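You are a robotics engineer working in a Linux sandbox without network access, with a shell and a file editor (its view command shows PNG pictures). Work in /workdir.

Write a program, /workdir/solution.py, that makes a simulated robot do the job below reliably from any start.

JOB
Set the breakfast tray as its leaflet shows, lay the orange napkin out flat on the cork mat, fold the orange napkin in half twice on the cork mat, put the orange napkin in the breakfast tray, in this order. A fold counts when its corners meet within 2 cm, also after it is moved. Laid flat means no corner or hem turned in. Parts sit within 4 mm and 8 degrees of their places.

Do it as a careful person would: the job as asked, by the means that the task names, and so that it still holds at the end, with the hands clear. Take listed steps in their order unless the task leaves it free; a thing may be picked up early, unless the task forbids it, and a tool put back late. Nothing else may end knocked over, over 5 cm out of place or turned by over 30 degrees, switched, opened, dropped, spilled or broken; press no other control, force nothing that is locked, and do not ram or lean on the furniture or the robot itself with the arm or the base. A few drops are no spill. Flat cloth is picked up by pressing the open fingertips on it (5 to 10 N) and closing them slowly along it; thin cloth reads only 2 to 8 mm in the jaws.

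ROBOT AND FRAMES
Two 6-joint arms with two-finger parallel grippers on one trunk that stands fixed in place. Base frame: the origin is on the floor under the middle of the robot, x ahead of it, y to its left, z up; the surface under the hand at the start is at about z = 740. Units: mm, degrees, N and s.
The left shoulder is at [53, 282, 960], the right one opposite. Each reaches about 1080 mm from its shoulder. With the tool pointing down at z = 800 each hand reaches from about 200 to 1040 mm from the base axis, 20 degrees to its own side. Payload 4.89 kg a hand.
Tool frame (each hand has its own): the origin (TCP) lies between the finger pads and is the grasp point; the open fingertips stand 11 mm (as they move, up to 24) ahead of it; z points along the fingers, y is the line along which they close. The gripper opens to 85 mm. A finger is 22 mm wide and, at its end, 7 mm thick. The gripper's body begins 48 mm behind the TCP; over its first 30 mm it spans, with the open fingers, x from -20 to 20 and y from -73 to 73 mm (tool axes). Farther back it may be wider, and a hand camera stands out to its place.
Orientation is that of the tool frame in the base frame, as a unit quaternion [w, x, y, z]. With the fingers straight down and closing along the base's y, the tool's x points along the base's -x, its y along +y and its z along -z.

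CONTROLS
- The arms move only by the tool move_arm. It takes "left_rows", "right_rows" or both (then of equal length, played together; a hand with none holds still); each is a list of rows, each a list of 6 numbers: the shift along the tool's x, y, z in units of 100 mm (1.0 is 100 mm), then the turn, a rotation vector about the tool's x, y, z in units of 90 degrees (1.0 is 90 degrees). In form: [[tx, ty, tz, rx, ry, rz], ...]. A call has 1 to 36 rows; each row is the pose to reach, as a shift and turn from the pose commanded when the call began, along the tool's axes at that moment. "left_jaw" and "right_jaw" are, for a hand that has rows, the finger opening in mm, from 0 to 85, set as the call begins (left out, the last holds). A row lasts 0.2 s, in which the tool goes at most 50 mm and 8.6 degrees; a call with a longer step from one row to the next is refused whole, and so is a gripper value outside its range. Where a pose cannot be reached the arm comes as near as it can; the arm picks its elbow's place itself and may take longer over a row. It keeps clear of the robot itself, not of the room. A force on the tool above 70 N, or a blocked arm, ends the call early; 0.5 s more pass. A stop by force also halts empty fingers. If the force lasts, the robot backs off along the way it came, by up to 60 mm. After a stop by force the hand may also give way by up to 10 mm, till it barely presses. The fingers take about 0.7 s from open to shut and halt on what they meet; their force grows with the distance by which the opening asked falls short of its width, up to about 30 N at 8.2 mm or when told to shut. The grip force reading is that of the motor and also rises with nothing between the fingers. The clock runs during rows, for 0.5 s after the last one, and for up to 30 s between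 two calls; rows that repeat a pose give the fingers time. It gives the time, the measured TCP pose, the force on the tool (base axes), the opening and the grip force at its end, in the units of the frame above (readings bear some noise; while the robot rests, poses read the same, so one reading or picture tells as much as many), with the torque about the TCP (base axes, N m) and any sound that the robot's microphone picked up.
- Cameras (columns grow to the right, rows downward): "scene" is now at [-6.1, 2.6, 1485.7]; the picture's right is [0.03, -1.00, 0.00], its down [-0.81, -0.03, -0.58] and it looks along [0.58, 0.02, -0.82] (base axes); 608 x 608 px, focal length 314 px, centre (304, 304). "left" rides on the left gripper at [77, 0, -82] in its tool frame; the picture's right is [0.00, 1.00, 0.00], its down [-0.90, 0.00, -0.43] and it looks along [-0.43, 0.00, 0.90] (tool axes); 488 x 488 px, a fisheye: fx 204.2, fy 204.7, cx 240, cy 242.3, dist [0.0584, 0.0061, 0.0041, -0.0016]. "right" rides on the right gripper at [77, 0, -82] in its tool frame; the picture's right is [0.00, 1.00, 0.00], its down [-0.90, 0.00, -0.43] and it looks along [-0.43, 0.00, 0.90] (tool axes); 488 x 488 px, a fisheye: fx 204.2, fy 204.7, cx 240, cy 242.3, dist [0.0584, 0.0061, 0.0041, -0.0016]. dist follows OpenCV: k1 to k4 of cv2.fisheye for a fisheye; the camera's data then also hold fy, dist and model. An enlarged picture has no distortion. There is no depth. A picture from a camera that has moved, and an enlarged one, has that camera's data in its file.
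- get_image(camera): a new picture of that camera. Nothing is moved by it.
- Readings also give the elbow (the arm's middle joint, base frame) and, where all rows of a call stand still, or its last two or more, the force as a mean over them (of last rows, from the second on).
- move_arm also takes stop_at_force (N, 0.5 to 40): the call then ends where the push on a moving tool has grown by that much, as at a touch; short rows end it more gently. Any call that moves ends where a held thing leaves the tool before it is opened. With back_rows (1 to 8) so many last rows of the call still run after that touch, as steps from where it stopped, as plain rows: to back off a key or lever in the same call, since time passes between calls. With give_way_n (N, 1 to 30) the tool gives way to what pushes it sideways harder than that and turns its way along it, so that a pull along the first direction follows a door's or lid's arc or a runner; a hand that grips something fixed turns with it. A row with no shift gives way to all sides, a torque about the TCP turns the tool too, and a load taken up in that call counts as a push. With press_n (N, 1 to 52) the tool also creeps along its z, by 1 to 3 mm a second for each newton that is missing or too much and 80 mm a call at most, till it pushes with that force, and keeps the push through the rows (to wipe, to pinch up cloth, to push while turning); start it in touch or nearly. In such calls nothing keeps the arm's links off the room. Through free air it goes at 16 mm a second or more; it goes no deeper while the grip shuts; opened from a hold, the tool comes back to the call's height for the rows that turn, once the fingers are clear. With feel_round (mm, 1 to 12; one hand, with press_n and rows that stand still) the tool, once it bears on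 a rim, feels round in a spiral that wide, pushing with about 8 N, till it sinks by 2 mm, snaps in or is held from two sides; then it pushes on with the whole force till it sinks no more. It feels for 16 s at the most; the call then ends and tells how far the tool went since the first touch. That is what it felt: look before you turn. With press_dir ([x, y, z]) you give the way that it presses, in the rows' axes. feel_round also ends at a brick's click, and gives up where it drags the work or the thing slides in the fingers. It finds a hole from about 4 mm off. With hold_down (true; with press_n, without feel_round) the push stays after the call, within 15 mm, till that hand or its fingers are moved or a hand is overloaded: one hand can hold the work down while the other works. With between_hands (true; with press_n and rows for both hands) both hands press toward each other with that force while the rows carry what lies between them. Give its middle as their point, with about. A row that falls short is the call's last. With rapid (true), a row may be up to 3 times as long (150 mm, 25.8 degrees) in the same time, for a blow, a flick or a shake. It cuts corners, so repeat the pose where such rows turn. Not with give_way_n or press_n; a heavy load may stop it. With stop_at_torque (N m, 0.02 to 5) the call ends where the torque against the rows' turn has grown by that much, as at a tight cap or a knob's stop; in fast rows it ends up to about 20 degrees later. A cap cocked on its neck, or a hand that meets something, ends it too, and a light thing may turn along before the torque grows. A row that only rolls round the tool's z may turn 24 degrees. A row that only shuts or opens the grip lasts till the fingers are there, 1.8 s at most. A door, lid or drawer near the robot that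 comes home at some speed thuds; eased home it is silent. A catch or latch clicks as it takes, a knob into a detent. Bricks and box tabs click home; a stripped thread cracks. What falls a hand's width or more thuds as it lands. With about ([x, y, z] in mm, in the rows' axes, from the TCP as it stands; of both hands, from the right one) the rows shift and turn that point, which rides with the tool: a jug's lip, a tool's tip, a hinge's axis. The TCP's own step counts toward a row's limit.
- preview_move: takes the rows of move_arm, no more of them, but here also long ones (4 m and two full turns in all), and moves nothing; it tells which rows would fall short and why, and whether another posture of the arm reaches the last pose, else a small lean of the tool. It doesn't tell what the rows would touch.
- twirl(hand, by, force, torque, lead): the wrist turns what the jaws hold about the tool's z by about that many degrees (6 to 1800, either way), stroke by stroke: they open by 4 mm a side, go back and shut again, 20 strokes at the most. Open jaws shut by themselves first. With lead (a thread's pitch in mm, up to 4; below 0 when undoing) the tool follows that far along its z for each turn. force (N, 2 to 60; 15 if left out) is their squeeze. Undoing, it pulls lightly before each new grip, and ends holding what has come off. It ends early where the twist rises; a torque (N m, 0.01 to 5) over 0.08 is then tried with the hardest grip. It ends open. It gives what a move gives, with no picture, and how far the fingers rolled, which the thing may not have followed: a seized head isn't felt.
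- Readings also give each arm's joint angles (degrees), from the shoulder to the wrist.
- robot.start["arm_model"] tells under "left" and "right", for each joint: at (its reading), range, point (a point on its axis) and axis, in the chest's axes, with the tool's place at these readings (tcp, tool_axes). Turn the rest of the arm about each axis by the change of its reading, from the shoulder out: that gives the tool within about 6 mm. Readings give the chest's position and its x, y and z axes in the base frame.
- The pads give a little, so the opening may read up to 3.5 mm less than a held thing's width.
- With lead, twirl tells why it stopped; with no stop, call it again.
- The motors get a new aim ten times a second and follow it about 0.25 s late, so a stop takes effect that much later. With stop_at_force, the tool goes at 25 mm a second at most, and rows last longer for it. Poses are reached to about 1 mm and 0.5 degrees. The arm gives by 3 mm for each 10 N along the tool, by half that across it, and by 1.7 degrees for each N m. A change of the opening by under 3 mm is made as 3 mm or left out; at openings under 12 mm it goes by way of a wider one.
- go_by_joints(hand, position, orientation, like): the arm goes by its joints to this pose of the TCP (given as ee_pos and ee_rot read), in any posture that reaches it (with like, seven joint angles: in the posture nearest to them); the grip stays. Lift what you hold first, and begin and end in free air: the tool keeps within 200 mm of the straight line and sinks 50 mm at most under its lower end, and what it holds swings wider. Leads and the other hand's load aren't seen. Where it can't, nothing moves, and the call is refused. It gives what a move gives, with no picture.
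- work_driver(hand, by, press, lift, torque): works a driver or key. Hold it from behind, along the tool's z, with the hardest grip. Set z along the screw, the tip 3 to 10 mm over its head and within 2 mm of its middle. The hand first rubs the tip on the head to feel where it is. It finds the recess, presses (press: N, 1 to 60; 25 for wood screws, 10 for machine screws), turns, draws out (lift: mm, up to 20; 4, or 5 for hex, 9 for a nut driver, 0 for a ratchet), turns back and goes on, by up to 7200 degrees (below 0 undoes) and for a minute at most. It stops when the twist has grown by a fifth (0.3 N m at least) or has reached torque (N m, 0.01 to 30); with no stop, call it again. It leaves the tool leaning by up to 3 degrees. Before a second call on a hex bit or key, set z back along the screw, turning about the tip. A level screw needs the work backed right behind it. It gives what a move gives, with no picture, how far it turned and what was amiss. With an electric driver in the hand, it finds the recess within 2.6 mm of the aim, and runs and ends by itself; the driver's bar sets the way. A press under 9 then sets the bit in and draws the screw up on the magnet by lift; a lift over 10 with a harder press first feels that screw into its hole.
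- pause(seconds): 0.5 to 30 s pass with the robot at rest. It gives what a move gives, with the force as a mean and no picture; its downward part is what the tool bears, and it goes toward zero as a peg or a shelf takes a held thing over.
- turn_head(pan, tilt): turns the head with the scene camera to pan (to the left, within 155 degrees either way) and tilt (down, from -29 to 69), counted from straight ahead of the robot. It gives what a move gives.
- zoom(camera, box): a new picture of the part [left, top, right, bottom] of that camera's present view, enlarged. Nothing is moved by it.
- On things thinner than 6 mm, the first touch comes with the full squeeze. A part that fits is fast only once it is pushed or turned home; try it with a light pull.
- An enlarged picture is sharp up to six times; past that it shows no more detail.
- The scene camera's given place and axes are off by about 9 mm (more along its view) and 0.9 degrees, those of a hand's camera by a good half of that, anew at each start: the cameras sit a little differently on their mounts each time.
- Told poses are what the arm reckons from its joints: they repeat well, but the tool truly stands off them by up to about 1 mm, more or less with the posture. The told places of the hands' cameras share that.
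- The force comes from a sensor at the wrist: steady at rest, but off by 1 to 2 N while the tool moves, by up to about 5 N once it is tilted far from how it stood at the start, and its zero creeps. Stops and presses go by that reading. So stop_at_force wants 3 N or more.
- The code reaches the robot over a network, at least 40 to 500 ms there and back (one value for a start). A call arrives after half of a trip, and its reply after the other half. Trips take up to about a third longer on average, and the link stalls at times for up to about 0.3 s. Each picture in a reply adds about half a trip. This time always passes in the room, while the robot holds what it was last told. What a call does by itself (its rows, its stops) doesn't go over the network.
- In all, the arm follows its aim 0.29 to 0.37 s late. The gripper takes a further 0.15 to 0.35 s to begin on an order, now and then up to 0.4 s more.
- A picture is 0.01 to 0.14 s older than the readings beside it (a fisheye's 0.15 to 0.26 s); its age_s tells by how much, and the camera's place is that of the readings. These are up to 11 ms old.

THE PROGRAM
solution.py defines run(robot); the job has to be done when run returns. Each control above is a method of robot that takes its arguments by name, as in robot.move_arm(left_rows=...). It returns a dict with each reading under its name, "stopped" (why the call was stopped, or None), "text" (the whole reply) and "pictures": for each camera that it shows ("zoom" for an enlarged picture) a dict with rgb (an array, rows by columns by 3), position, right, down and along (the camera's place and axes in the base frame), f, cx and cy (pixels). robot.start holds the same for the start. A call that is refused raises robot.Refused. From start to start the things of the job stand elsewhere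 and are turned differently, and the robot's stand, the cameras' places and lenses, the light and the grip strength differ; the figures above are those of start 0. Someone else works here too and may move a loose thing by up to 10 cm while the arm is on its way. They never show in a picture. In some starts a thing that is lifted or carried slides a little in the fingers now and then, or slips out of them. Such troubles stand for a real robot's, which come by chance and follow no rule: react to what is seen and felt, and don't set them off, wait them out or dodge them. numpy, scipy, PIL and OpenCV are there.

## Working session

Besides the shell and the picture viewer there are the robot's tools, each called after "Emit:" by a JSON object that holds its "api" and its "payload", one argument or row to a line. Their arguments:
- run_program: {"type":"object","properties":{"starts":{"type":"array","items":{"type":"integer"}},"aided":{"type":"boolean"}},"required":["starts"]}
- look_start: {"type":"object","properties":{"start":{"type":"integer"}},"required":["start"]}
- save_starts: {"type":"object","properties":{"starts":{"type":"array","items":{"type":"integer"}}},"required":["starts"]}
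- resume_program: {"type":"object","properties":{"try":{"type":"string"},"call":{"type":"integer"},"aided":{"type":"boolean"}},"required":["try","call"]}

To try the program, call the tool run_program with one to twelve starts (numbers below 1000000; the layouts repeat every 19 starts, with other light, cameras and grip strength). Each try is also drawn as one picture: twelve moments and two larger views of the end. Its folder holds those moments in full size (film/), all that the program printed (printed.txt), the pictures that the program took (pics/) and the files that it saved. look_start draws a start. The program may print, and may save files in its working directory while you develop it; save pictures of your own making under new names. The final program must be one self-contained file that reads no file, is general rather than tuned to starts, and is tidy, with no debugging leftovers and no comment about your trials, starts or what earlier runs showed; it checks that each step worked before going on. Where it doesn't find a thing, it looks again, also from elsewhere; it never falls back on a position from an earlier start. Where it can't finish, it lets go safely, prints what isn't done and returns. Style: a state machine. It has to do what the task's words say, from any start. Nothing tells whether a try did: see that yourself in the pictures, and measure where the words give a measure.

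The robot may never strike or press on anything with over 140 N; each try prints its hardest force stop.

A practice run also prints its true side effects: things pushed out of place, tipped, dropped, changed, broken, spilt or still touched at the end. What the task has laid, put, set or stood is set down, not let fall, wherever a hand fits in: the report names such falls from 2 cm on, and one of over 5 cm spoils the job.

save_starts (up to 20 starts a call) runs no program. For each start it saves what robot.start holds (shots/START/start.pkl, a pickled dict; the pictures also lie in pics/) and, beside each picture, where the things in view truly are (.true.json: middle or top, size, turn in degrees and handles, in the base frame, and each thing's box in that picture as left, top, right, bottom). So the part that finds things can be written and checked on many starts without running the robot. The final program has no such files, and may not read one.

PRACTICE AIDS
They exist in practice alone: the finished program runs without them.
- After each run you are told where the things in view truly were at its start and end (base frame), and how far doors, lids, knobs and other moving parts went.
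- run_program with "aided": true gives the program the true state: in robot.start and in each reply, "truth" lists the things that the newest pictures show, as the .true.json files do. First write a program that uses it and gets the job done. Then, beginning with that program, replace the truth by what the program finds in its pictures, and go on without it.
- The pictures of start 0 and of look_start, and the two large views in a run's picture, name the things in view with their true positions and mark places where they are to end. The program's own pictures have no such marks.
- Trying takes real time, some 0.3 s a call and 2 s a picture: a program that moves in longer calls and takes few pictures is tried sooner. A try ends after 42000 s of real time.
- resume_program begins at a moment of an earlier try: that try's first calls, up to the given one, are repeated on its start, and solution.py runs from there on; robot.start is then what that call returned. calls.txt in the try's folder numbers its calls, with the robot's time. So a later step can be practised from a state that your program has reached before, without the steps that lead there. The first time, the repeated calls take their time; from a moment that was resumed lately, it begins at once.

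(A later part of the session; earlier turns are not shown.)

```bash
cd /workdir && cat dev/p7_napkin.py
```

```text
PINCH_OPENING = 52.0
PINCH_FORCE = 7.0

# depth: how far inside the cloth's outline the middle of the open fingers comes down.
# tilt: if the outer finger is tilted down beside the cloth, it sweeps all layers up against the inner one.
Pinch = namedtuple("Pinch", "opening depth tilt")
ON_TOP = Pinch(42.0, 0.0, 0.0)
WIDER = Pinch(54.0, 0.0, 0.0)
TWO_LAYERS = Pinch(42.0, 16.5, 1.5)
FOUR_LAYERS = Pinch(36.0, 14.0, 4.0)

RIDGE = 16.0
EDGE_INSET = 8.0
CORNER_CLEARANCE = 65.0
LONGEST_HANG = 1.18 * NAPKIN_SIDE
RIGHTMOST = -165.0
JUT = 19.0
# How much a curl matters at the near right, far right, far left and near left corner, once folded.
CURL_WEIGHTS = (1.0, 0.3, 0.1, 0.3)
# The lower fingertip's way under the jutting end: (ahead of the table's edge, above the table's top).
SCOOP = ((-30, 30), (-30, -30), (-3, -30), (-3, -30), (-3, -14), (-6, 0), (-6, 7))
SCOOP_GAPE = 42.0
# The second fold's way: (share of the span, height per span, share of the hand's first slant).
PAGE_TURN = ((0.03, 0.1, 1), (0.2, 0.29, 0.8), (0.5, 0.38, 0), (0.8, 0.23, -0.7), (0.95, 0.07, -0.7), (1, 0, -0.7))


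def beside(edge, inset=EDGE_INSET):
    """The place, just inside an edge, for a pinch that closes along that edge."""
    return Corner(edge.tip + inset * heading(edge.inward), edge.inward + 90)


def turned_to(yaw, closing):
    """The hand's heading nearest to `yaw` at which its fingers close along the bearing `closing`."""
    return yaw + wrap(closing - 90.0 - yaw, 180.0)


def poised(hand, hold, opening, height):
    """The pose that has both fingertips at the same height above a hold."""
    down = leaning(hand, hold, opening, level_tips=True)
    return within_reach(hand, Pose(down.p + 11 * abs(down.R[2, 0]) * UP - height * down.R[:, 2], down.R))


def pinchable(hand, hold, opening, inside):
    """The hold, or the least turned one a little further `inside`, that level fingertips reach; or None."""
    for turn in sorted(range(-90, 91, 10), key=abs):
        option = Hold(hold.tip + opening / 2 * abs(np.sin(np.radians(turn))) * inside, hold.yaw + turn)
        pose = poised(hand, option, opening, 0)
        if norm(level(pose.p + tip_length(opening) * pose.R[:, 2] - option.tip)) < 3:
            return option
    return None


class ClothHandling(PartRighting):
    """The moves by which the hands watch, pinch, carry and lay the napkin."""

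    def __init__(self, body):
        super().__init__(body)
        self.holds = {}

    def effort(self, tips):
        """How awkward it is to have the fingertips at {hand: place}."""
        cost = sum(strain(hand, tip) ** 2 / 50 + 0.01 * norm(tip - shoulder(hand)) for hand, tip in tips.items())
        if len(tips) == 2:
            outward = bearing(sum(unit(tip - shoulder(hand)) for hand, tip in tips.items()))
            cost += 4 * (wrap(bearing(tips["left"] - tips["right"]) - outward - 90) / 45) ** 8
        return cost

    def share_out(self, items, place=lambda item: item):
        """Gives one or two items to the hands that reach their places best."""
        options = [dict(zip(hands, items)) for hands in itertools.permutations(SIDE, len(items))]
        return min(options, key=lambda option: self.effort({hand: place(option[hand]) for hand in option}))

    def best_hand(self, *places):
        return min((hand for hand in SIDE if hand not in self.holds),
                   key=lambda hand: sum(self.effort({hand: place}) for place in places))

    def approach(self, goals, jaws):
        """Brings hands to their goals, once an idle hand is out of their way."""
        idle = {hand: self.parking(hand) for hand in SIDE if hand not in goals and hand not in self.holds}
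        goals = {**idle, **goals}

        def one_by_one():
            return all([self.body.travel({hand: goal}, HOVER_Z, settle=2) for hand, goal in goals.items()])

        return self.body.travel(goals, HOVER_Z, jaws=jaws, settle=2) or one_by_one() or one_by_one()

    def watch(self, around, half):
        """The napkin as a free hand sees it from above, or None."""
        hand = self.best_hand(around)
        eye = around + sum(60 * unit(around - hold.tip) for hold in self.holds.values())
        self.approach({hand: camera_over(hand, at_height(eye, TABLE_Z + 1.2 * half), bearing(eye - shoulder(hand)))}, 85)
        return find_cloth(self.body.zoom(hand, circle(around, half)), around, 1.3 * half)

    def pinch(self, corners, kind=ON_TOP, yaw=None):
        """Pinches the cloth at {hand: corner}; tells whether every hand has got it."""
        body, opening = self.body, kind.opening
        sweep = opening / 2 if kind.tilt else 0.0

        def hold(hand):
            corner = corners[hand]
            easy = bearing(corner.tip - shoulder(hand))
            partner = {**self.holds, **corners}.get(OTHER[hand])
            if partner:
                camera_away = 0.7 if norm(partner.tip - corner.tip) < 180 else 0.3 * (len(corners) - 1)
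                easy += camera_away * wrap(bearing(partner.tip - corner.tip) - easy)
            tip = self.surface(corner.tip + (kind.depth + sweep) * heading(corner.inward))
            wanted = Hold(tip, turned_to(easy if yaw is None else yaw, corner.inward))
            return pinchable(hand, wanted, opening, heading(corner.inward - 90))

        def pose(hand, height):
            (place, turn), inward = poised(hand, holds[hand], opening, height), corners[hand].inward
            outer_finger_down = spin(heading(inward - 90), kind.tilt)
            return Pose(place - sweep * heading(inward), outer_finger_down @ turn)

        holds = {hand: hold(hand) for hand in corners}
        if not (all(holds.values()) and self.approach({hand: pose(hand, 45) for hand in corners}, opening)
                and body.move({hand: [pose(hand, 5)] for hand in corners}, speed=120)):
            return False
        body.stay(corners, 3, press_n=PINCH_FORCE)
        step = {hand: sweep / 3 * heading(corner.inward) for hand, corner in corners.items()}
        for share in (2 / 3, 1 / 3) if sweep else (1 / 3,):
            body.nudge(step, 3, share * opening, press_n=PINCH_FORCE)
        body.nudge(step, 3, 0)
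        body.nudge(dict.fromkeys(corners, 14 * UP), 4)
        self.holds.update(holds)
        return self.gripping()

    def seize(self, corners):
        """Pinches, and pinches more widely with a hand that has come up empty."""
        for kind in (ON_TOP, WIDER):
            if self.pinch(corners, kind):
                return True
            self.release([hand for hand in corners if self.body.opening(hand) <= 0.4])
            corners = {hand: corner for hand, corner in corners.items() if hand not in self.holds}
            if not corners:
                break
        return False

    def press_corner(self, tip, inward, clearance):
        """Strokes outward over a corner, at a clearance from the mat, and presses it down."""
        opening, inside = 30.0, heading(inward)
        for hand in sorted(SIDE, key=lambda hand: self.effort({hand: tip})):
            yaw = turned_to(bearing(tip - shoulder(hand)), inward)
            hold = pinchable(hand, Hold(self.surface(tip + 27 * inside), yaw), opening, inside)
            if hold:
                ready, *stroke = (poised(hand, hold._replace(tip=hold.tip + back * inside), opening, clearance + up)
                                  for back, up in ((48, 45), (42, 12), (22, 2), (0, 0)))
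                if self.approach({hand: ready}, opening) and self.body.move({hand: stroke}, 60):
                    self.body.stay([hand], 6, press_n=5)
                    self.body.nudge({hand: 30 * UP}, 3)
                return

    def gripping(self):
        return all(self.body.opening(hand) > 0.4 for hand in self.holds)

    def carry(self, stages, speed=200.0):
        """Takes the holding hands through [{hand: hold}]; tells whether they still have the cloth."""
        paths = {hand: [] for hand in self.holds}
        for stage in stages:
            count = 1 + int(max(max(norm(stage[hand].tip - hold.tip) / (speed * ROW_SECONDS),
                                    norm(np.subtract(stage[hand][1:], hold[1:])) / ROW_TURN)
                                for hand, hold in self.holds.items()))
            for hand, hold in self.holds.items():
                steps = zip(*(np.linspace(now, then, count + 1) for now, then in zip(hold, stage[hand])))
                paths[hand] += [leaning(hand, Hold(*step)) for step in steps][1:]
            self.holds = dict(stage)
        for _ in range(3):
            if self.body.move(paths, speed=245):
                return self.gripping()
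            if not (self.body.felt_slip() and self.gripping()):
                break
            done = np.argmin(sum(norm([pose.p - self.body.pose(hand).p for pose in paths[hand]]) for hand in paths))
            paths = {hand: path[done:] for hand, path in paths.items()}
        return False

    def lifted(self, height):
        return {hand: hold._replace(tip=at_height(hold.tip, MAT_Z + height)) for hand, hold in self.holds.items()}

    def release(self, hands=SIDE):
        """Opens hands and lifts them off; the last ones to carry the cloth set it down first."""
        body = self.body
        hands = [hand for hand in hands if self.holds.pop(hand, None)]
        drops = {hand: MAT_Z + 50 - body.pose(hand).p[2] for hand in hands if body.opening(hand) > 0.4}
        if not self.holds and any(drop < -10 for drop in drops.values()):
            body.move({hand: [within_reach(hand, body.shifted(hand, drop * UP))] for hand, drop in drops.items()}, 150)
        if hands:
            body.stay(hands, 2, jaws=PINCH_OPENING)
            body.move({hand: [body.raised(hand, HOVER_Z - 50)] for hand in hands}, speed=100)

    def abreast(self, middle, way, width):
        """The places of the holding hands on either side of `middle`, across the bearing `way`."""
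        if len(self.holds) == 1:
            return dict.fromkeys(self.holds, middle)
        return self.share_out([middle + side * width / 2 * heading(way + 90.0) for side in (-1, 1)])

    def lay_effort(self, tail, way, width, length, drag):
        ends = self.abreast(tail + length * heading(way), way, width)
        starts = {hand: tip + (length + 15) * UP - (length + drag) * heading(way) for hand, tip in ends.items()}
        local = self.mat.local(np.array([*ends.values(), *starts.values()]))
        astray = np.maximum(np.maximum((-195, RIGHTMOST) - local, local - (210, 400)), 0)
        return self.effort(ends) + self.effort(starts) / 2 + np.sum(astray ** 2) / 10

    def plan_lay(self, width, length, drag, worker, turns):
        """Where to leave the cloth's tail for the worker hand, and which way to draw it."""
        def cost(option):
            tail, way = option
            ends = self.abreast(tail + length * heading(way), way, width)
            tails = tail + np.outer((-30, 110), heading(way))
            widest = self.mat.local(tail + 0.5 * length * heading(way))
            return (self.lay_effort(tail, way, width, length, drag)
                    + 3 * self.effort({**ends, worker: (tail + ends.get(worker, tail)) / 2})
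                    + 0.05 * norm(tail - self.mat.centre)
                    + 5 * np.maximum(self.mat.outside_by(tails), 0).sum() + np.sum(np.minimum(widest + 50, 0) ** 2) / 5)

        spots = itertools.product(range(-120, 151, 30), repeat=2)
        return min(((self.mat.point(*spot, MAT_Z), self.mat.yaw + turn)
                    for spot in spots for turn in turns), key=cost)

    def tauten(self):
        """Draws the hands apart till they feel the cloth between them; tells how much width that gained."""
        apart = unit(self.holds["left"].tip - self.holds["right"].tip)

        def wider(by):
            return {hand: hold._replace(tip=hold.tip + by / 2 * SIDE[hand] * apart) for hand, hold in self.holds.items()}

        def span():
            return (self.body.fingertips("left") - self.body.fingertips("right")) @ apart

        before = span()
        self.body.move({hand: [leaning(hand, hold)] for hand, hold in wider(130).items()}, speed=10, stop_at_force=3.5)
        gain = span() - before - 5
        self.holds = wider(gain)
        return gain

    def lay(self, tail, way, width, length, drag, slack=False, flap=0.0, sides=None):
        """Lets the held cloth hang free, then draws it along `way` while lowering it.

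        A flap that hangs in front of the hands is kept off the table till the end.
        `sides` may tell in which direction from the middle each hand is to be.
        """
        def stages(*path):
            return [{hand: self.holds[hand]._replace(tip=tail + ahead * heading(way) + width / 2 * side + height * UP,
                                                     yaw=yaws[hand])
                     for hand, side in sides.items()} for ahead, height in path]

        head = tail + length * heading(way)
        sides = sides or {hand: unit(tip - head) for hand, tip in self.abreast(head, way, width).items()}
        if len(sides) == 1:
            yaws = {hand: turned_to(bearing(head - shoulder(hand)), way) for hand in sides}
        else:
            turn = wrap(bearing(sides["left"]) - bearing(self.holds["left"].tip - self.holds["right"].tip))
            yaws = {hand: hold.yaw + turn for hand, hold in self.holds.items()}
        hanging, touching = (-drag, length + 20), (55 - drag, length - 25)
        if not (self.carry([self.lifted(0.7 * length)]) and self.carry(stages(hanging) * 5)):
            return False
        if slack:
            width += self.tauten()
            rightmost = self.mat.local(head + width / 2 * sides["right"])[1]
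            tail = tail + max(RIGHTMOST - rightmost, 0) * self.mat.left
        return (self.carry(stages(hanging, hanging, touching, (length + 35 - drag, 25 + flap)), 130)
                and self.carry(stages((length - 15, 15 + flap), (length, 6), (length, 6)), 80))


class NapkinSpreading(ClothHandling):
    """States that lay the napkin out flat on the mat. They pinch clear of its corners, which would stay creased."""

    def __init__(self, body):
        super().__init__(body)
        self.cloth = self.expected = self.tail = self.length = None
        self.worker, self.spreadings = "right", 0
        self.just_spread, self.gaps = False, []

    def find_napkin(self):
        tries = self.attempt("find the napkin", 8)
        self.steps_done = 1
        self.release()
        cloth = self.watch(self.mat.point(0, (280, 0, -300, 450)[tries % 4], MAT_Z), 300)
        if cloth is None:
            return self.find_napkin
        self.expected = cloth.centre
        return self.inspect_napkin

    def near_sides(self):
        return self.cloth.sides_by_hem(self.mat.yaw + 180, CORNER_CLEARANCE)

    def inspect_napkin(self):
        self.attempt("lay the napkin out flat", 30)
        self.steps_done = 1
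        self.release()
        self.cloth = cloth = self.watch(self.expected, 250)
        if cloth is None:
            return self.find_napkin
< truncated lines 294-340 >
...centre - shoulder(hand)) + 90)
        return self.draw_out if self.seize({hand: middle}) else self.inspect_napkin

    def draw_out(self):
        """Hangs the napkin from one hand and lays it out long; a corner ends up as its tail."""
        (holder,), (self.worker,) = self.holds, set(SIDE) - set(self.holds)
        tail, way = self.plan_lay(0, self.length, 140, self.worker, range(0, 360, 15))
        self.expected = tail + 0.55 * self.length * heading(way)
        self.cloth = self.lay(tail, way, 0, self.length, 140) and self.watch(tail + 100 * heading(way), 200)
        if self.cloth:
            reach = norm(self.holds[holder].tip - self.cloth.outline).max()
            if reach < 0.91 * NAPKIN_SIDE:
                self.release()
            if reach < NAPKIN_SIDE / 2:
                self.cloth = self.watch(self.cloth.centre, 200)
        if not self.cloth:
            return self.inspect_napkin
        self.tail = self.cloth.farthest_corner(-heading(way))
        return self.take_edge

    def take_edge(self):
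        """Pinches the straighter of the two edges that meet at the tail; a tight bundle is taken nearer its tip."""
        tries = self.attempt("get hold of an edge of the napkin", 24)
        self.length = LONGEST_HANG
        self.worker = self.best_hand(self.tail.tip, self.mat.point(0, 300))
        clearance = CORNER_CLEARANCE if self.cloth.area > 0.22 * NAPKIN_SIDE ** 2 else CORNER_CLEARANCE / 2
        edges = [self.cloth.along_from(self.tail, way * clearance) for way in (-1, 1)]
        edge, other = sorted(edges, key=lambda edge: abs(edge.angle - 180) - norm(edge.tip - self.tail.tip)
                             - 0.1 * edge.tip @ self.mat.ahead + 50 * (abs(self.mat.outside_by(edge.tip)) < 30))
        if not self.seize({self.worker: beside(edge, 13 + 6 * (tries % 3 == 2))}):
            return self.regroup if tries % 2 else self.inspect_napkin
        if (edge.tip - other.tip) @ self.mat.ahead > 0:
            self.worker = OTHER[self.worker]
        return self.lay_across if len(self.holds) == 2 else self.draw_out

    def lay_across(self):
        """Stretches the napkin between both hands, and lays it down with its tail toward the robot."""
        width, length = norm(level(self.holds["left"].tip - self.holds["right"].tip)) - 20, 0.8 * NAPKIN_SIDE
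        tail, way = self.plan_lay(width, length, 70, self.worker, range(-45, 46, 15))
        if not self.lay(tail, way, width, length, 70, slack=True):
            return self.regroup
        self.expected = (self.holds["left"].tip + self.holds["right"].tip - length * heading(way)) / 2 - 6 * UP
        self.release([self.worker])
        self.cloth = self.watch(self.expected, 230)
        if not self.cloth or self.near_sides():
            return self.inspect_napkin
        self.tail = self.cloth.farthest_corner(-heading(way - 25 * SIDE[self.worker]))
        return self.take_next_edge

    def take_next_edge(self):
        """Moves the free hand on to the edge on its own side of the tail; now and then it starts afresh."""
        if self.attempt("work along the napkin's edges", 32) % 4 == 3:
            return self.regroup
        hand, self.worker = self.worker, OTHER[self.worker]
        edge = self.cloth.along_from(self.tail, -SIDE[hand] * CORNER_CLEARANCE)
        return self.lay_across if self.seize({hand: beside(edge, 10)}) else self.regroup

    def seize_sides(self):
        return self.seize(self.share_out([beside(edge) for edge in self.near_sides()], lambda grip: grip.tip))

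    def take_sides(self):
        return self.spread if self.seize_sides() else self.inspect_napkin

    def turn_over(self):
        """Has the napkin laid on its other face, so that what is tucked under comes on top."""
        self.just_spread = False
        return self.lay_across if self.seize_sides() else self.inspect_napkin

    def spread(self):
        """Lays the napkin toward the robot, so that the flap in front of the hands unfolds over the table's edge."""
        length = NAPKIN_SIDE - CORNER_CLEARANCE - RIDGE
        width = norm(self.holds["left"].tip - self.holds["right"].tip) - 8
        tail = self.mat.point(TABLE_FRONT - 30 + length, 0, MAT_Z)
        self.expected = self.mat.point(-80, 0, MAT_Z)
        if not self.lay(tail, self.mat.yaw + 180, width, length, 90, slack=True, flap=40):
            return self.regroup
        self.release(self.share_out([self.mat.point(100, 0, MAT_Z)]))
        self.cloth = self.watch(self.expected, 220)
        if not self.cloth or self.cloth.area < 0.5 * NAPKIN_SIDE ** 2:
            return self.regroup
        self.release()
        self.spreadings += 1
        self.just_spread, self.gaps = True, []
        return self.slide_back

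    def slide_back(self):
        """Presses on the napkin near its far hem, and slides it to the middle of the mat."""
        body = self.body
        hem = self.cloth.side_facing(self.mat.ahead)
        start, end = hem.tip - 40 * self.mat.ahead, self.mat.point(NAPKIN_SIDE / 2 - 40, 0, MAT_Z)
        hand = self.best_hand(start, end)
        hold = Hold(start, self.mat.yaw)
        last = poised(hand, hold._replace(tip=end), 85, 3)
        first = Pose(last.p + start - end, last.R)
        if self.approach({hand: above(first, 40)}, 85) and body.move({hand: [first]}, 120):
            body.stay([hand], 2, press_n=4)
            body.nudge({hand: end - start}, 16, press_n=4)
            body.nudge({hand: 30 * UP}, 2)
        self.expected = self.mat.point(0, 0, MAT_Z)
        return self.inspect_napkin


class NapkinServing(NapkinSpreading):
    """States that fold the napkin and put it in the tray."""

    def __init__(self, body):
        super().__init__(body)
        self.closed_side = None
        self.bite = self.grips_tried = 0

    def scoop_hold(self, left, slant, ahead, up, opening):
        """The hand, and the slanted hold that has its lower fingertip this far from the table's edge."""
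        tip = self.mat.point(TABLE_FRONT + ahead, left, TABLE_Z + up)
        hand = self.best_hand(self.mat.point(200, left))
        yaw = turned_to(bearing(tip - shoulder(hand)), self.mat.yaw)
        across = spin(self.mat.left, -slant) @ self.mat.ahead
        return hand, Hold(tip + opening / 2 * across, yaw, slant * np.sign(wrap(self.mat.yaw - yaw)))

    def scoop_way(self, left, slant):
        """The hand, its opening, and the poses that take its lower finger under the jutting end."""
        opening = SCOOP_GAPE / np.sin(np.radians(slant))
        holds = [self.scoop_hold(left, slant, *place, opening) for place in SCOOP]
        return holds[0][0], opening, [leaning(*hold, opening) for hold in holds]

    def scoop_slant(self, left):
        """The greatest slant for which the trunk leaves room; 0 if there is none."""
        for slant in range(55, 33, -3):
            hand, _, poses = self.scoop_way(left, slant)
            if all(clear_of_trunk(hand, pose) for pose in poses):
                return slant
        return 0

    def plan_strip(self):
        """Where to lay the napkin once folded: if the trunk leaves room, with one end over the table's edge."""
        left = max((0, -20, -40), key=lambda left: self.scoop_slant(left + 15))
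        return self.mat.point(TABLE_FRONT - JUT + NAPKIN_SIDE / 2 if self.scoop_slant(left + 15) else 0, left, MAT_Z)

    def far_hand(self, turn):
        """The hand that takes the side facing `turn`, which is to be the strip's far end."""
        return self.best_hand(self.mat.point(NAPKIN_SIDE / 2, 0)) if turn == 0 else "left" if turn > 0 else "right"

    def fold_cost(self, turn):
        """How ill it suits to fold the napkin turned by so much: a curled corner must not end on top."""
        curls = np.maximum(np.roll(self.gaps, -turn // 90) - 6, 0)
        far_end = self.expected + NAPKIN_SIDE / 2 * self.mat.ahead
        return curls @ CURL_WEIGHTS + abs(turn) / 45 + strain(self.far_hand(turn), far_end) ** 2 / 1000

    def fold_once(self):
        """Pinches up both ends of the fold line, and lays the two hanging halves down on each other."""
        self.steps_done, self.grips_tried, self.expected = 2, -1, self.plan_strip()
        mat, half, turn = self.mat, NAPKIN_SIDE / 2, min((0, 90, -90), key=self.fold_cost)
        far = self.far_hand(turn)
        sides = {far: mat.ahead, OTHER[far]: -mat.ahead}
        edges = {hand: beside(self.cloth.side_facing(spin(UP, turn) @ side)) for hand, side in sides.items()}
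        width = norm(edges["left"].tip - edges["right"].tip)
        if not self.pinch(edges, yaw=mat.yaw + turn if turn else None):
            return self.inspect_napkin
        laid = self.lay(self.expected + half / 2 * mat.left, mat.yaw - 90, width, half - RIDGE, 70, sides=sides)
        return self.check_strip if laid else self.regroup

    def check_strip(self):
        self.release()
        self.cloth, half = self.watch(self.expected, 210), NAPKIN_SIDE / 2
        self.grips_tried += 1
        if not (self.grips_tried < 3 and self.cloth
                and self.cloth.measures((half - 11, half + 11), (NAPKIN_SIDE - 18, NAPKIN_SIDE + 18), 20)):
            return self.inspect_napkin
        return self.scoop_end if self.jut() > 5 else self.sweep_end

    def strip_end(self, sign):
        """The place to hold at the strip's far (1) or near (-1) end."""
        outward = sign * self.mat.ahead
        crease = self.cloth.corner_facing(outward - self.mat.left)
        bulge = ((self.cloth.outline[norm(self.cloth.outline - crease) < 80] - crease) @ self.mat.left).min()
        return self.cloth.edge_near(crease + (83 + bulge) * self.mat.left, bearing(-outward))

    def jut(self):
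        return TABLE_FRONT + NAPKIN_SIDE - self.mat.local(self.strip_end(1).tip)[0]

    def scoop_end(self):
        """Brings a finger up under the end that juts over the table's edge, and grips both layers flat."""
        body, left = self.body, self.mat.local(self.strip_end(-1).tip)[1]
        slant = max(self.scoop_slant(left) - 7 * self.grips_tried, 31)
        hand, opening, (ready, *way_in) = self.scoop_way(left, slant)
        if not (self.approach({hand: ready}, opening) and body.move({hand: way_in}, 60, settle=1)):
            return self.check_strip
        for narrower in np.linspace(opening, 20, 4)[1:]:
            _, hold = self.scoop_hold(left, slant, *SCOOP[-1], narrower)
            body.move({hand: [body.pose(hand), leaning(hand, hold, narrower)]}, 15, narrower)
        body.stay([hand], jaws=0)
        self.holds[hand], self.bite = hold, self.jut()
        return self.fold_twice if self.gripping() else self.check_strip

    def sweep_end(self):
        """Sweeps up an end that lies on the mat."""
        end, self.bite = self.strip_end(-1), TWO_LAYERS.depth + TWO_LAYERS.opening / 2
        hand = self.best_hand(end.tip, self.strip_end(1).tip)
        return self.fold_twice if self.pinch({hand: end}, TWO_LAYERS) else self.check_strip

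    def fold_twice(self):
        """Turns the held end of the strip over onto the other end."""
        (hand, (start, yaw, slant)), = self.holds.items()
        ahead, far_end = self.mat.ahead, self.strip_end(1).tip
        open_corner = self.cloth.farthest_corner(ahead + 0.6 * self.mat.left).tip
        span = ((open_corner - start) @ ahead - self.bite + 4) * ahead + 5 * self.mat.left
        holds = [Hold(at_height(start + share * span, MAT_Z + 12 + rise * norm(span)), yaw, tilt * slant)
                 for share, rise, tilt in PAGE_TURN]
        if self.carry([{hand: hold} for hold in holds], 100):
            self.body.stay([hand], jaws=20)
            self.body.move({hand: [leaning(hand, holds[-1]._replace(tip=holds[-1].tip + 12 * (ahead + UP)))]}, 30)
        self.release()
        self.expected, self.closed_side = far_end - NAPKIN_SIDE / 4 * ahead, heading(self.mat.yaw - 135)
        self.cloth = self.watch(self.expected, 160)
        return self.press_top_corner if self.is_square() else self.inspect_napkin

    def is_square(self):
        side = (NAPKIN_SIDE / 2 - 12, NAPKIN_SIDE / 2 + 21)
        return self.cloth is not None and self.cloth.measures(side, side, 16)

    def press_top_corner(self):
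        """Presses down the one corner that no other layer weighs on."""
        tip = self.cloth.corner_facing(-self.closed_side)
        self.press_corner(tip, bearing(self.cloth.centre - tip), 11)
        self.cloth = self.watch(self.cloth.centre, 160)
        return self.check_tray if self.is_square() else self.inspect_napkin

    def check_tray(self):
        """Makes sure where the tray stands now."""
        self.attempt("find the tray again", 3)
        self.steps_done = 3
        self.approach({"right": camera_over("right", self.tray.point(-30, 30, 1050), self.tray.yaw)}, 85)
        rough = find_slab(self.body.look("right"), TRAY_SIZE, self.tray.centre, self.tray.yaw)
        view = self.body.zoom("right", circle(self.tray.centre, 250))
        tray, seen = max((refine_slab(view, guess) for guess in (self.tray, rough) if guess), key=lambda fit: fit[1])
        if seen < 0.3:
            return self.check_tray
        self.tray = tray
        return self.serve

    def serve(self):
        """Draws the folded napkin by its closed corner, low over the rim and into the tray."""
        self.attempt("put the napkin in the tray", 6)
        corner = self.cloth.corner_facing(self.closed_side)
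        way, goal, lead = bearing(corner - self.cloth.centre), self.tray.point(0, 38, TRAY_FLOOR_Z), 74.0
        if self.pinch({"right": Corner(corner, way + 180)}, FOUR_LAYERS):
            stages = [self.lifted(20)]
            tip, yaw, _ = self.holds["right"]
            while norm(goal - tip + lead * heading(way)) > 110 and len(stages) < 25:
                turn = np.clip(wrap(bearing(goal - tip) - way), -20, 20)
                way, yaw = way + turn, yaw + turn
                tip = at_height(tip + 30 * heading(way), MAT_Z + 45)
                stages.append({"right": Hold(tip, yaw)})
            stages += [{"right": Hold(goal + share * lead * heading(way) + height * UP, yaw)}
                       for share, height in ((0.3, 35), (1, 10))][len(stages) == 1:]
            self.carry(stages, 80)
            self.closed_side = heading(way + wrap(yaw_of(self.body.pose("right")) - yaw))
            self.expected = at_height(self.body.fingertips("right") - lead * self.closed_side, TRAY_FLOOR_Z)
        self.release()
        return self.check_served

    def check_served(self):
        self.cloth = self.watch(self.expected, 160)
        if not self.is_square():
            return self.inspect_napkin
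        if self.tray.outside_by(self.cloth.outline).max() > 0:
            return self.serve
        self.steps_done = 4
        return None

    def stand_clear(self):
        """Sets down whatever the hands hold, and takes them away from the work."""
        self.release()
        if self.holding():
            self.start_over()
        self.approach({}, 85)
```

```bash
cd /workdir && sed -n 285,345p dev/p7_napkin.py; echo -------; cat dev/p4_cloth.py; cat dev/p9_main.py
```

```text
        return self.cloth.sides_by_hem(self.mat.yaw + 180, CORNER_CLEARANCE)

    def inspect_napkin(self):
        self.attempt("lay the napkin out flat", 30)
        self.steps_done = 1
        self.release()
        self.cloth = cloth = self.watch(self.expected, 250)
        if cloth is None:
            return self.find_napkin
        self.expected, moved = cloth.centre, norm(cloth.centre - self.expected)
        if moved > 80:
            return self.inspect_napkin
        whole = (NAPKIN_SIDE - 15, NAPKIN_SIDE + 15)
        if cloth.measures(whole, whole, 45):
            return self.inspect_corners if self.mat.outside_by(cloth.outline).max() < -3 else self.slide_back
        spread_in_vain, self.just_spread = self.just_spread, False
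        if self.near_sides():
            return self.turn_over if spread_in_vain else self.take_sides
        if cloth.area < 0.35 * NAPKIN_SIDE ** 2 or not cloth.corners():
            return self.take_heap
        self.tail = min(cloth.corners(), key=lambda tail: 2 * abs(tail.angle - 90) - norm(tail.tip - cloth.centre))
        return self.take_edge

    def corner_gap(self, tip):
        """How far the cloth falls short of a corner. It is seen from outside, so that a raised tip counts too."""
        hand = "left" if (tip - self.cloth.centre) @ self.mat.left > 0 else "right"
        outside = SIDE[hand] * self.mat.left
        self.approach({hand: camera_over(hand, at_height(tip + 200 * outside, HOVER_Z - 20), bearing(-outside))}, 85)
        return (find_cloth(self.body.zoom(hand, circle(tip, 85)), tip, 55) or self.cloth).gap_to(tip)

    def inspect_corners(self):
        """Presses curled corners down while that helps; one that stays blunt is tucked under."""
        cloth, before = self.cloth, max(self.gaps, default=np.inf)
        tips = [cloth.corner_facing(heading(self.mat.yaw + turn)) for turn in (-135, -45, 45, 135)]
        self.gaps = [self.corner_gap(tip) for tip in tips]
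        curled = [tip for tip, gap in zip(tips, self.gaps) if gap > 14 or cloth.is_blunt(tip)]
        if curled and max(self.gaps) < before - 3:
            for tip in curled:
                self.press_corner(tip, bearing(cloth.centre - tip), 3)
            return self.inspect_napkin
        if self.spreadings < 4 and any(map(cloth.is_blunt, tips)) and self.near_sides():
            return self.turn_over
        return self.fold_once

    def regroup(self):
        """Goes on with a hand that still has the napkin, if there is one."""
        holders = [hand for hand in self.holds if self.body.opening(hand) > 0.4]
        self.release(set(SIDE) - set(holders[:1]))
        self.approach({}, 85)
        self.length = LONGEST_HANG
        return self.draw_out if holders else self.inspect_napkin

    def take_heap(self):
        self.length = 0.9 * NAPKIN_SIDE
        hand = self.best_hand(self.cloth.centre)
        middle = Corner(self.cloth.centre, bearing(self.cloth.centre - shoulder(hand)) + 90)
        return self.draw_out if self.seize({hand: middle}) else self.inspect_napkin

    def draw_out(self):
        """Hangs the napkin from one hand and lays it out long; a corner ends up as its tail."""
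        (holder,), (self.worker,) = self.holds, set(SIDE) - set(self.holds)
-------

# ------------------------------------------------------------------ napkin

NAPKIN_SIDE = 292.0

# inward: the bearing that halves the corner's angle; index: its place on the outline.
Corner = namedtuple("Corner", "tip inward angle index", defaults=(180.0, 0))


class Cloth:
    """The napkin's outline on the mat's level, as points 1 mm apart that run anticlockwise."""

    def __init__(self, outline):
        closed = np.vstack([outline, outline[:1]])
        if cv2.contourArea(np.float32(outline[:, :2]), oriented=True) < 0:
            closed = closed[::-1]
        along = np.r_[0, np.cumsum(norm(np.diff(closed, axis=0)))]
        self.outline = np.column_stack([np.interp(np.arange(along[-1]), along, c) for c in closed.T])
        flat = np.float32(self.outline[:, :2])
        moments = cv2.moments(flat)
        self.area = moments["m00"]
        self.centre = vec(moments["m10"] / self.area, moments["m01"] / self.area, outline[0, 2])

    def stretch(self, index, first, last):
        return self.outline[(index + np.linspace(first, last, abs(last - first) + 1).astype(int)) % len(self.outline)]

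    def bends(self, span=24):
        """The inner angle at each point of the outline."""
        before, after = (np.roll(self.outline, k, axis=0) - self.outline for k in (span, -span))
        return (bearing(before) - bearing(after)) % 360

    def corner(self, index):
        tip = self.outline[index]
        sides = [unit(self.stretch(index, 22 * k, 40 * k).mean(0) - self.stretch(index, 4 * k, 22 * k).mean(0))
                 for k in (-1, 1)]
        inward = unit(np.cross(UP, sides[1] - sides[0]))
        near = self.stretch(index, -10, 10)
        tip = tip + inward * ((near - tip) @ inward).min()
        return Corner(tip, bearing(inward), abs(wrap(bearing(sides[0]) - bearing(sides[1]))), index)

    def corners(self, widest=125):
        bends = self.bends()
        sharpest = np.min([np.roll(bends, k) for k in range(-18, 19)], axis=0)
        return [self.corner(index) for index in np.flatnonzero((bends == sharpest) & (bends < widest))]

    def farthest_corner(self, direction):
        """The corner that stands out most that way; sharp ones count as farther."""
        return self.corner(int(np.argmax(self.outline @ direction - 0.4 * np.maximum(self.bends(), 95))))

    def along_from(self, corner, distance):
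        """The point of the outline that far on from a corner."""
        index = (corner.index + int(distance)) % len(self.outline)
        first, *_, last = near = self.stretch(index, -25, 25)
        return Corner(near[10:-10].mean(0), bearing(last - first) + 90, self.bends(32)[index], index)

    def sides_by_hem(self, facing, depth):
        """Both sides' points at a depth from a whole, straight hem that faces roughly that way; or None."""
        turns = facing + np.arange(-60, 61)
        reach = heading(turns) @ self.outline.T
        depths = reach.max(1, keepdims=True) - reach
        best = np.argmax(np.maximum(14 - depths, 0).sum(1))
        hem = depths[best][depths[best] < 14]
        near = depths[best] - np.median(hem) < depth
        ends = [self.along_from(self.corner(index), 0) for index in np.flatnonzero(near != np.roll(near, 1))]
        if len(hem) < 0.65 * NAPKIN_SIDE or len(ends) != 2:
            return None
        square = all(abs(wrap(end.inward - turns[best] - 90, 180.0)) < 22 for end in ends)
        return ends if square and -32 < norm(ends[0].tip - ends[1].tip) - NAPKIN_SIDE < 22 else None

    def frame(self):
        """The corners, in turn, where the straight parts of a four-sided outline would meet."""
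        yaw = cv2.minAreaRect(np.float32(self.outline[:, :2]))[2]
        marks = sorted(int(np.argmax(self.outline @ heading(yaw + turn))) for turn in (45, 135, 225, 315))
        lines = []
        for mark, length in zip(marks, np.diff(marks, append=marks[0] + len(self.outline))):
            side = self.stretch(mark, int(0.12 * length), int(0.88 * length) + 2)
            dx, dy, x, y = cv2.fitLine(np.float32(side[:, :2]), cv2.DIST_L1, 0, 0.01, 0.01).ravel()
            lines.append(vec(-dy, dx, dy * x - dx * y))
        crossings = np.cross(np.roll(lines, 1, axis=0), lines)
        return np.array([at_height(p / (p[2] or 1e-9), self.centre[2]) for p in crossings])

    def gap_to(self, point):
        return norm(self.outline - point).min()

    def is_blunt(self, corner):
        """Whether a corner is cut off by a fold, rather than pointed."""
        outward = unit(corner - self.centre)
        reach = self.outline @ outward
        return np.ptp(self.outline[reach > reach.max() - 6] @ np.cross(UP, outward)) > 29

    def measures(self, short, long, bluntness):
        """Whether the outline is a rectangle with sides in these ranges and no corner cut off by more."""
        frame = self.frame()
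        lengths = np.sort(norm(frame - np.roll(frame, 1, axis=0)))
        return (short[0] < lengths[0] and lengths[1] < short[1] and long[0] < lengths[2] and lengths[3] < long[1]
                and abs(norm(frame[0] - frame[2]) - norm(frame[1] - frame[3])) < 20
                and max(map(self.gap_to, frame)) < bluntness
                and self.area > 0.96 * cv2.contourArea(np.float32(frame[:, :2])))

    def edge_near(self, point, inward):
        """The point, shifted along the bearing `inward` onto the outline."""
        nearby = self.outline[np.argsort(norm(self.outline - point))[:40]].mean(0)
        return Corner(point + (nearby - point) @ heading(inward) * heading(inward), inward)

    def middles(self):
        """The middles of the four sides, in turn."""
        tips = [self.outline[np.argmax(self.outline @ (corner - self.centre))] for corner in self.frame()]
        return [self.edge_near((first + last) / 2, bearing(last - first) + 90)
                for first, last in zip(tips, np.roll(tips, -1, axis=0))]

    def side_facing(self, direction):
        return max(self.middles(), key=lambda middle: middle.tip @ direction)

    def corner_facing(self, direction):
        return max(self.frame(), key=lambda corner: corner @ direction)


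def find_cloth(view, around, half):
    """The largest orange patch within `half` of a place, or None."""
    plan = Plan(around, half, half / 500)
    mask = view.sample(255 * Colours(view.rgb).mask(-5, 24.5, 0.28), plan.points) > 127
    mask = cv2.morphologyEx(np.uint8(mask), cv2.MORPH_CLOSE, disc(2))
    found = outlines(cv2.morphologyEx(mask, cv2.MORPH_OPEN, disc(2)))
    if not found or cv2.contourArea(found[0]) * plan.step ** 2 < 400:
        return None
    return Cloth(plan.point(found[0][::4, 0]))



def run(robot):
    job = NapkinServing(Body(robot))
    state = job.find_mat
    try:
        while state:
            state = state()
    except (Stuck, robot.Refused) as trouble:
        print(f"Stopped: {trouble}. Not done: {', '.join(STEPS[job.steps_done:])}.")
    job.stand_clear()
```

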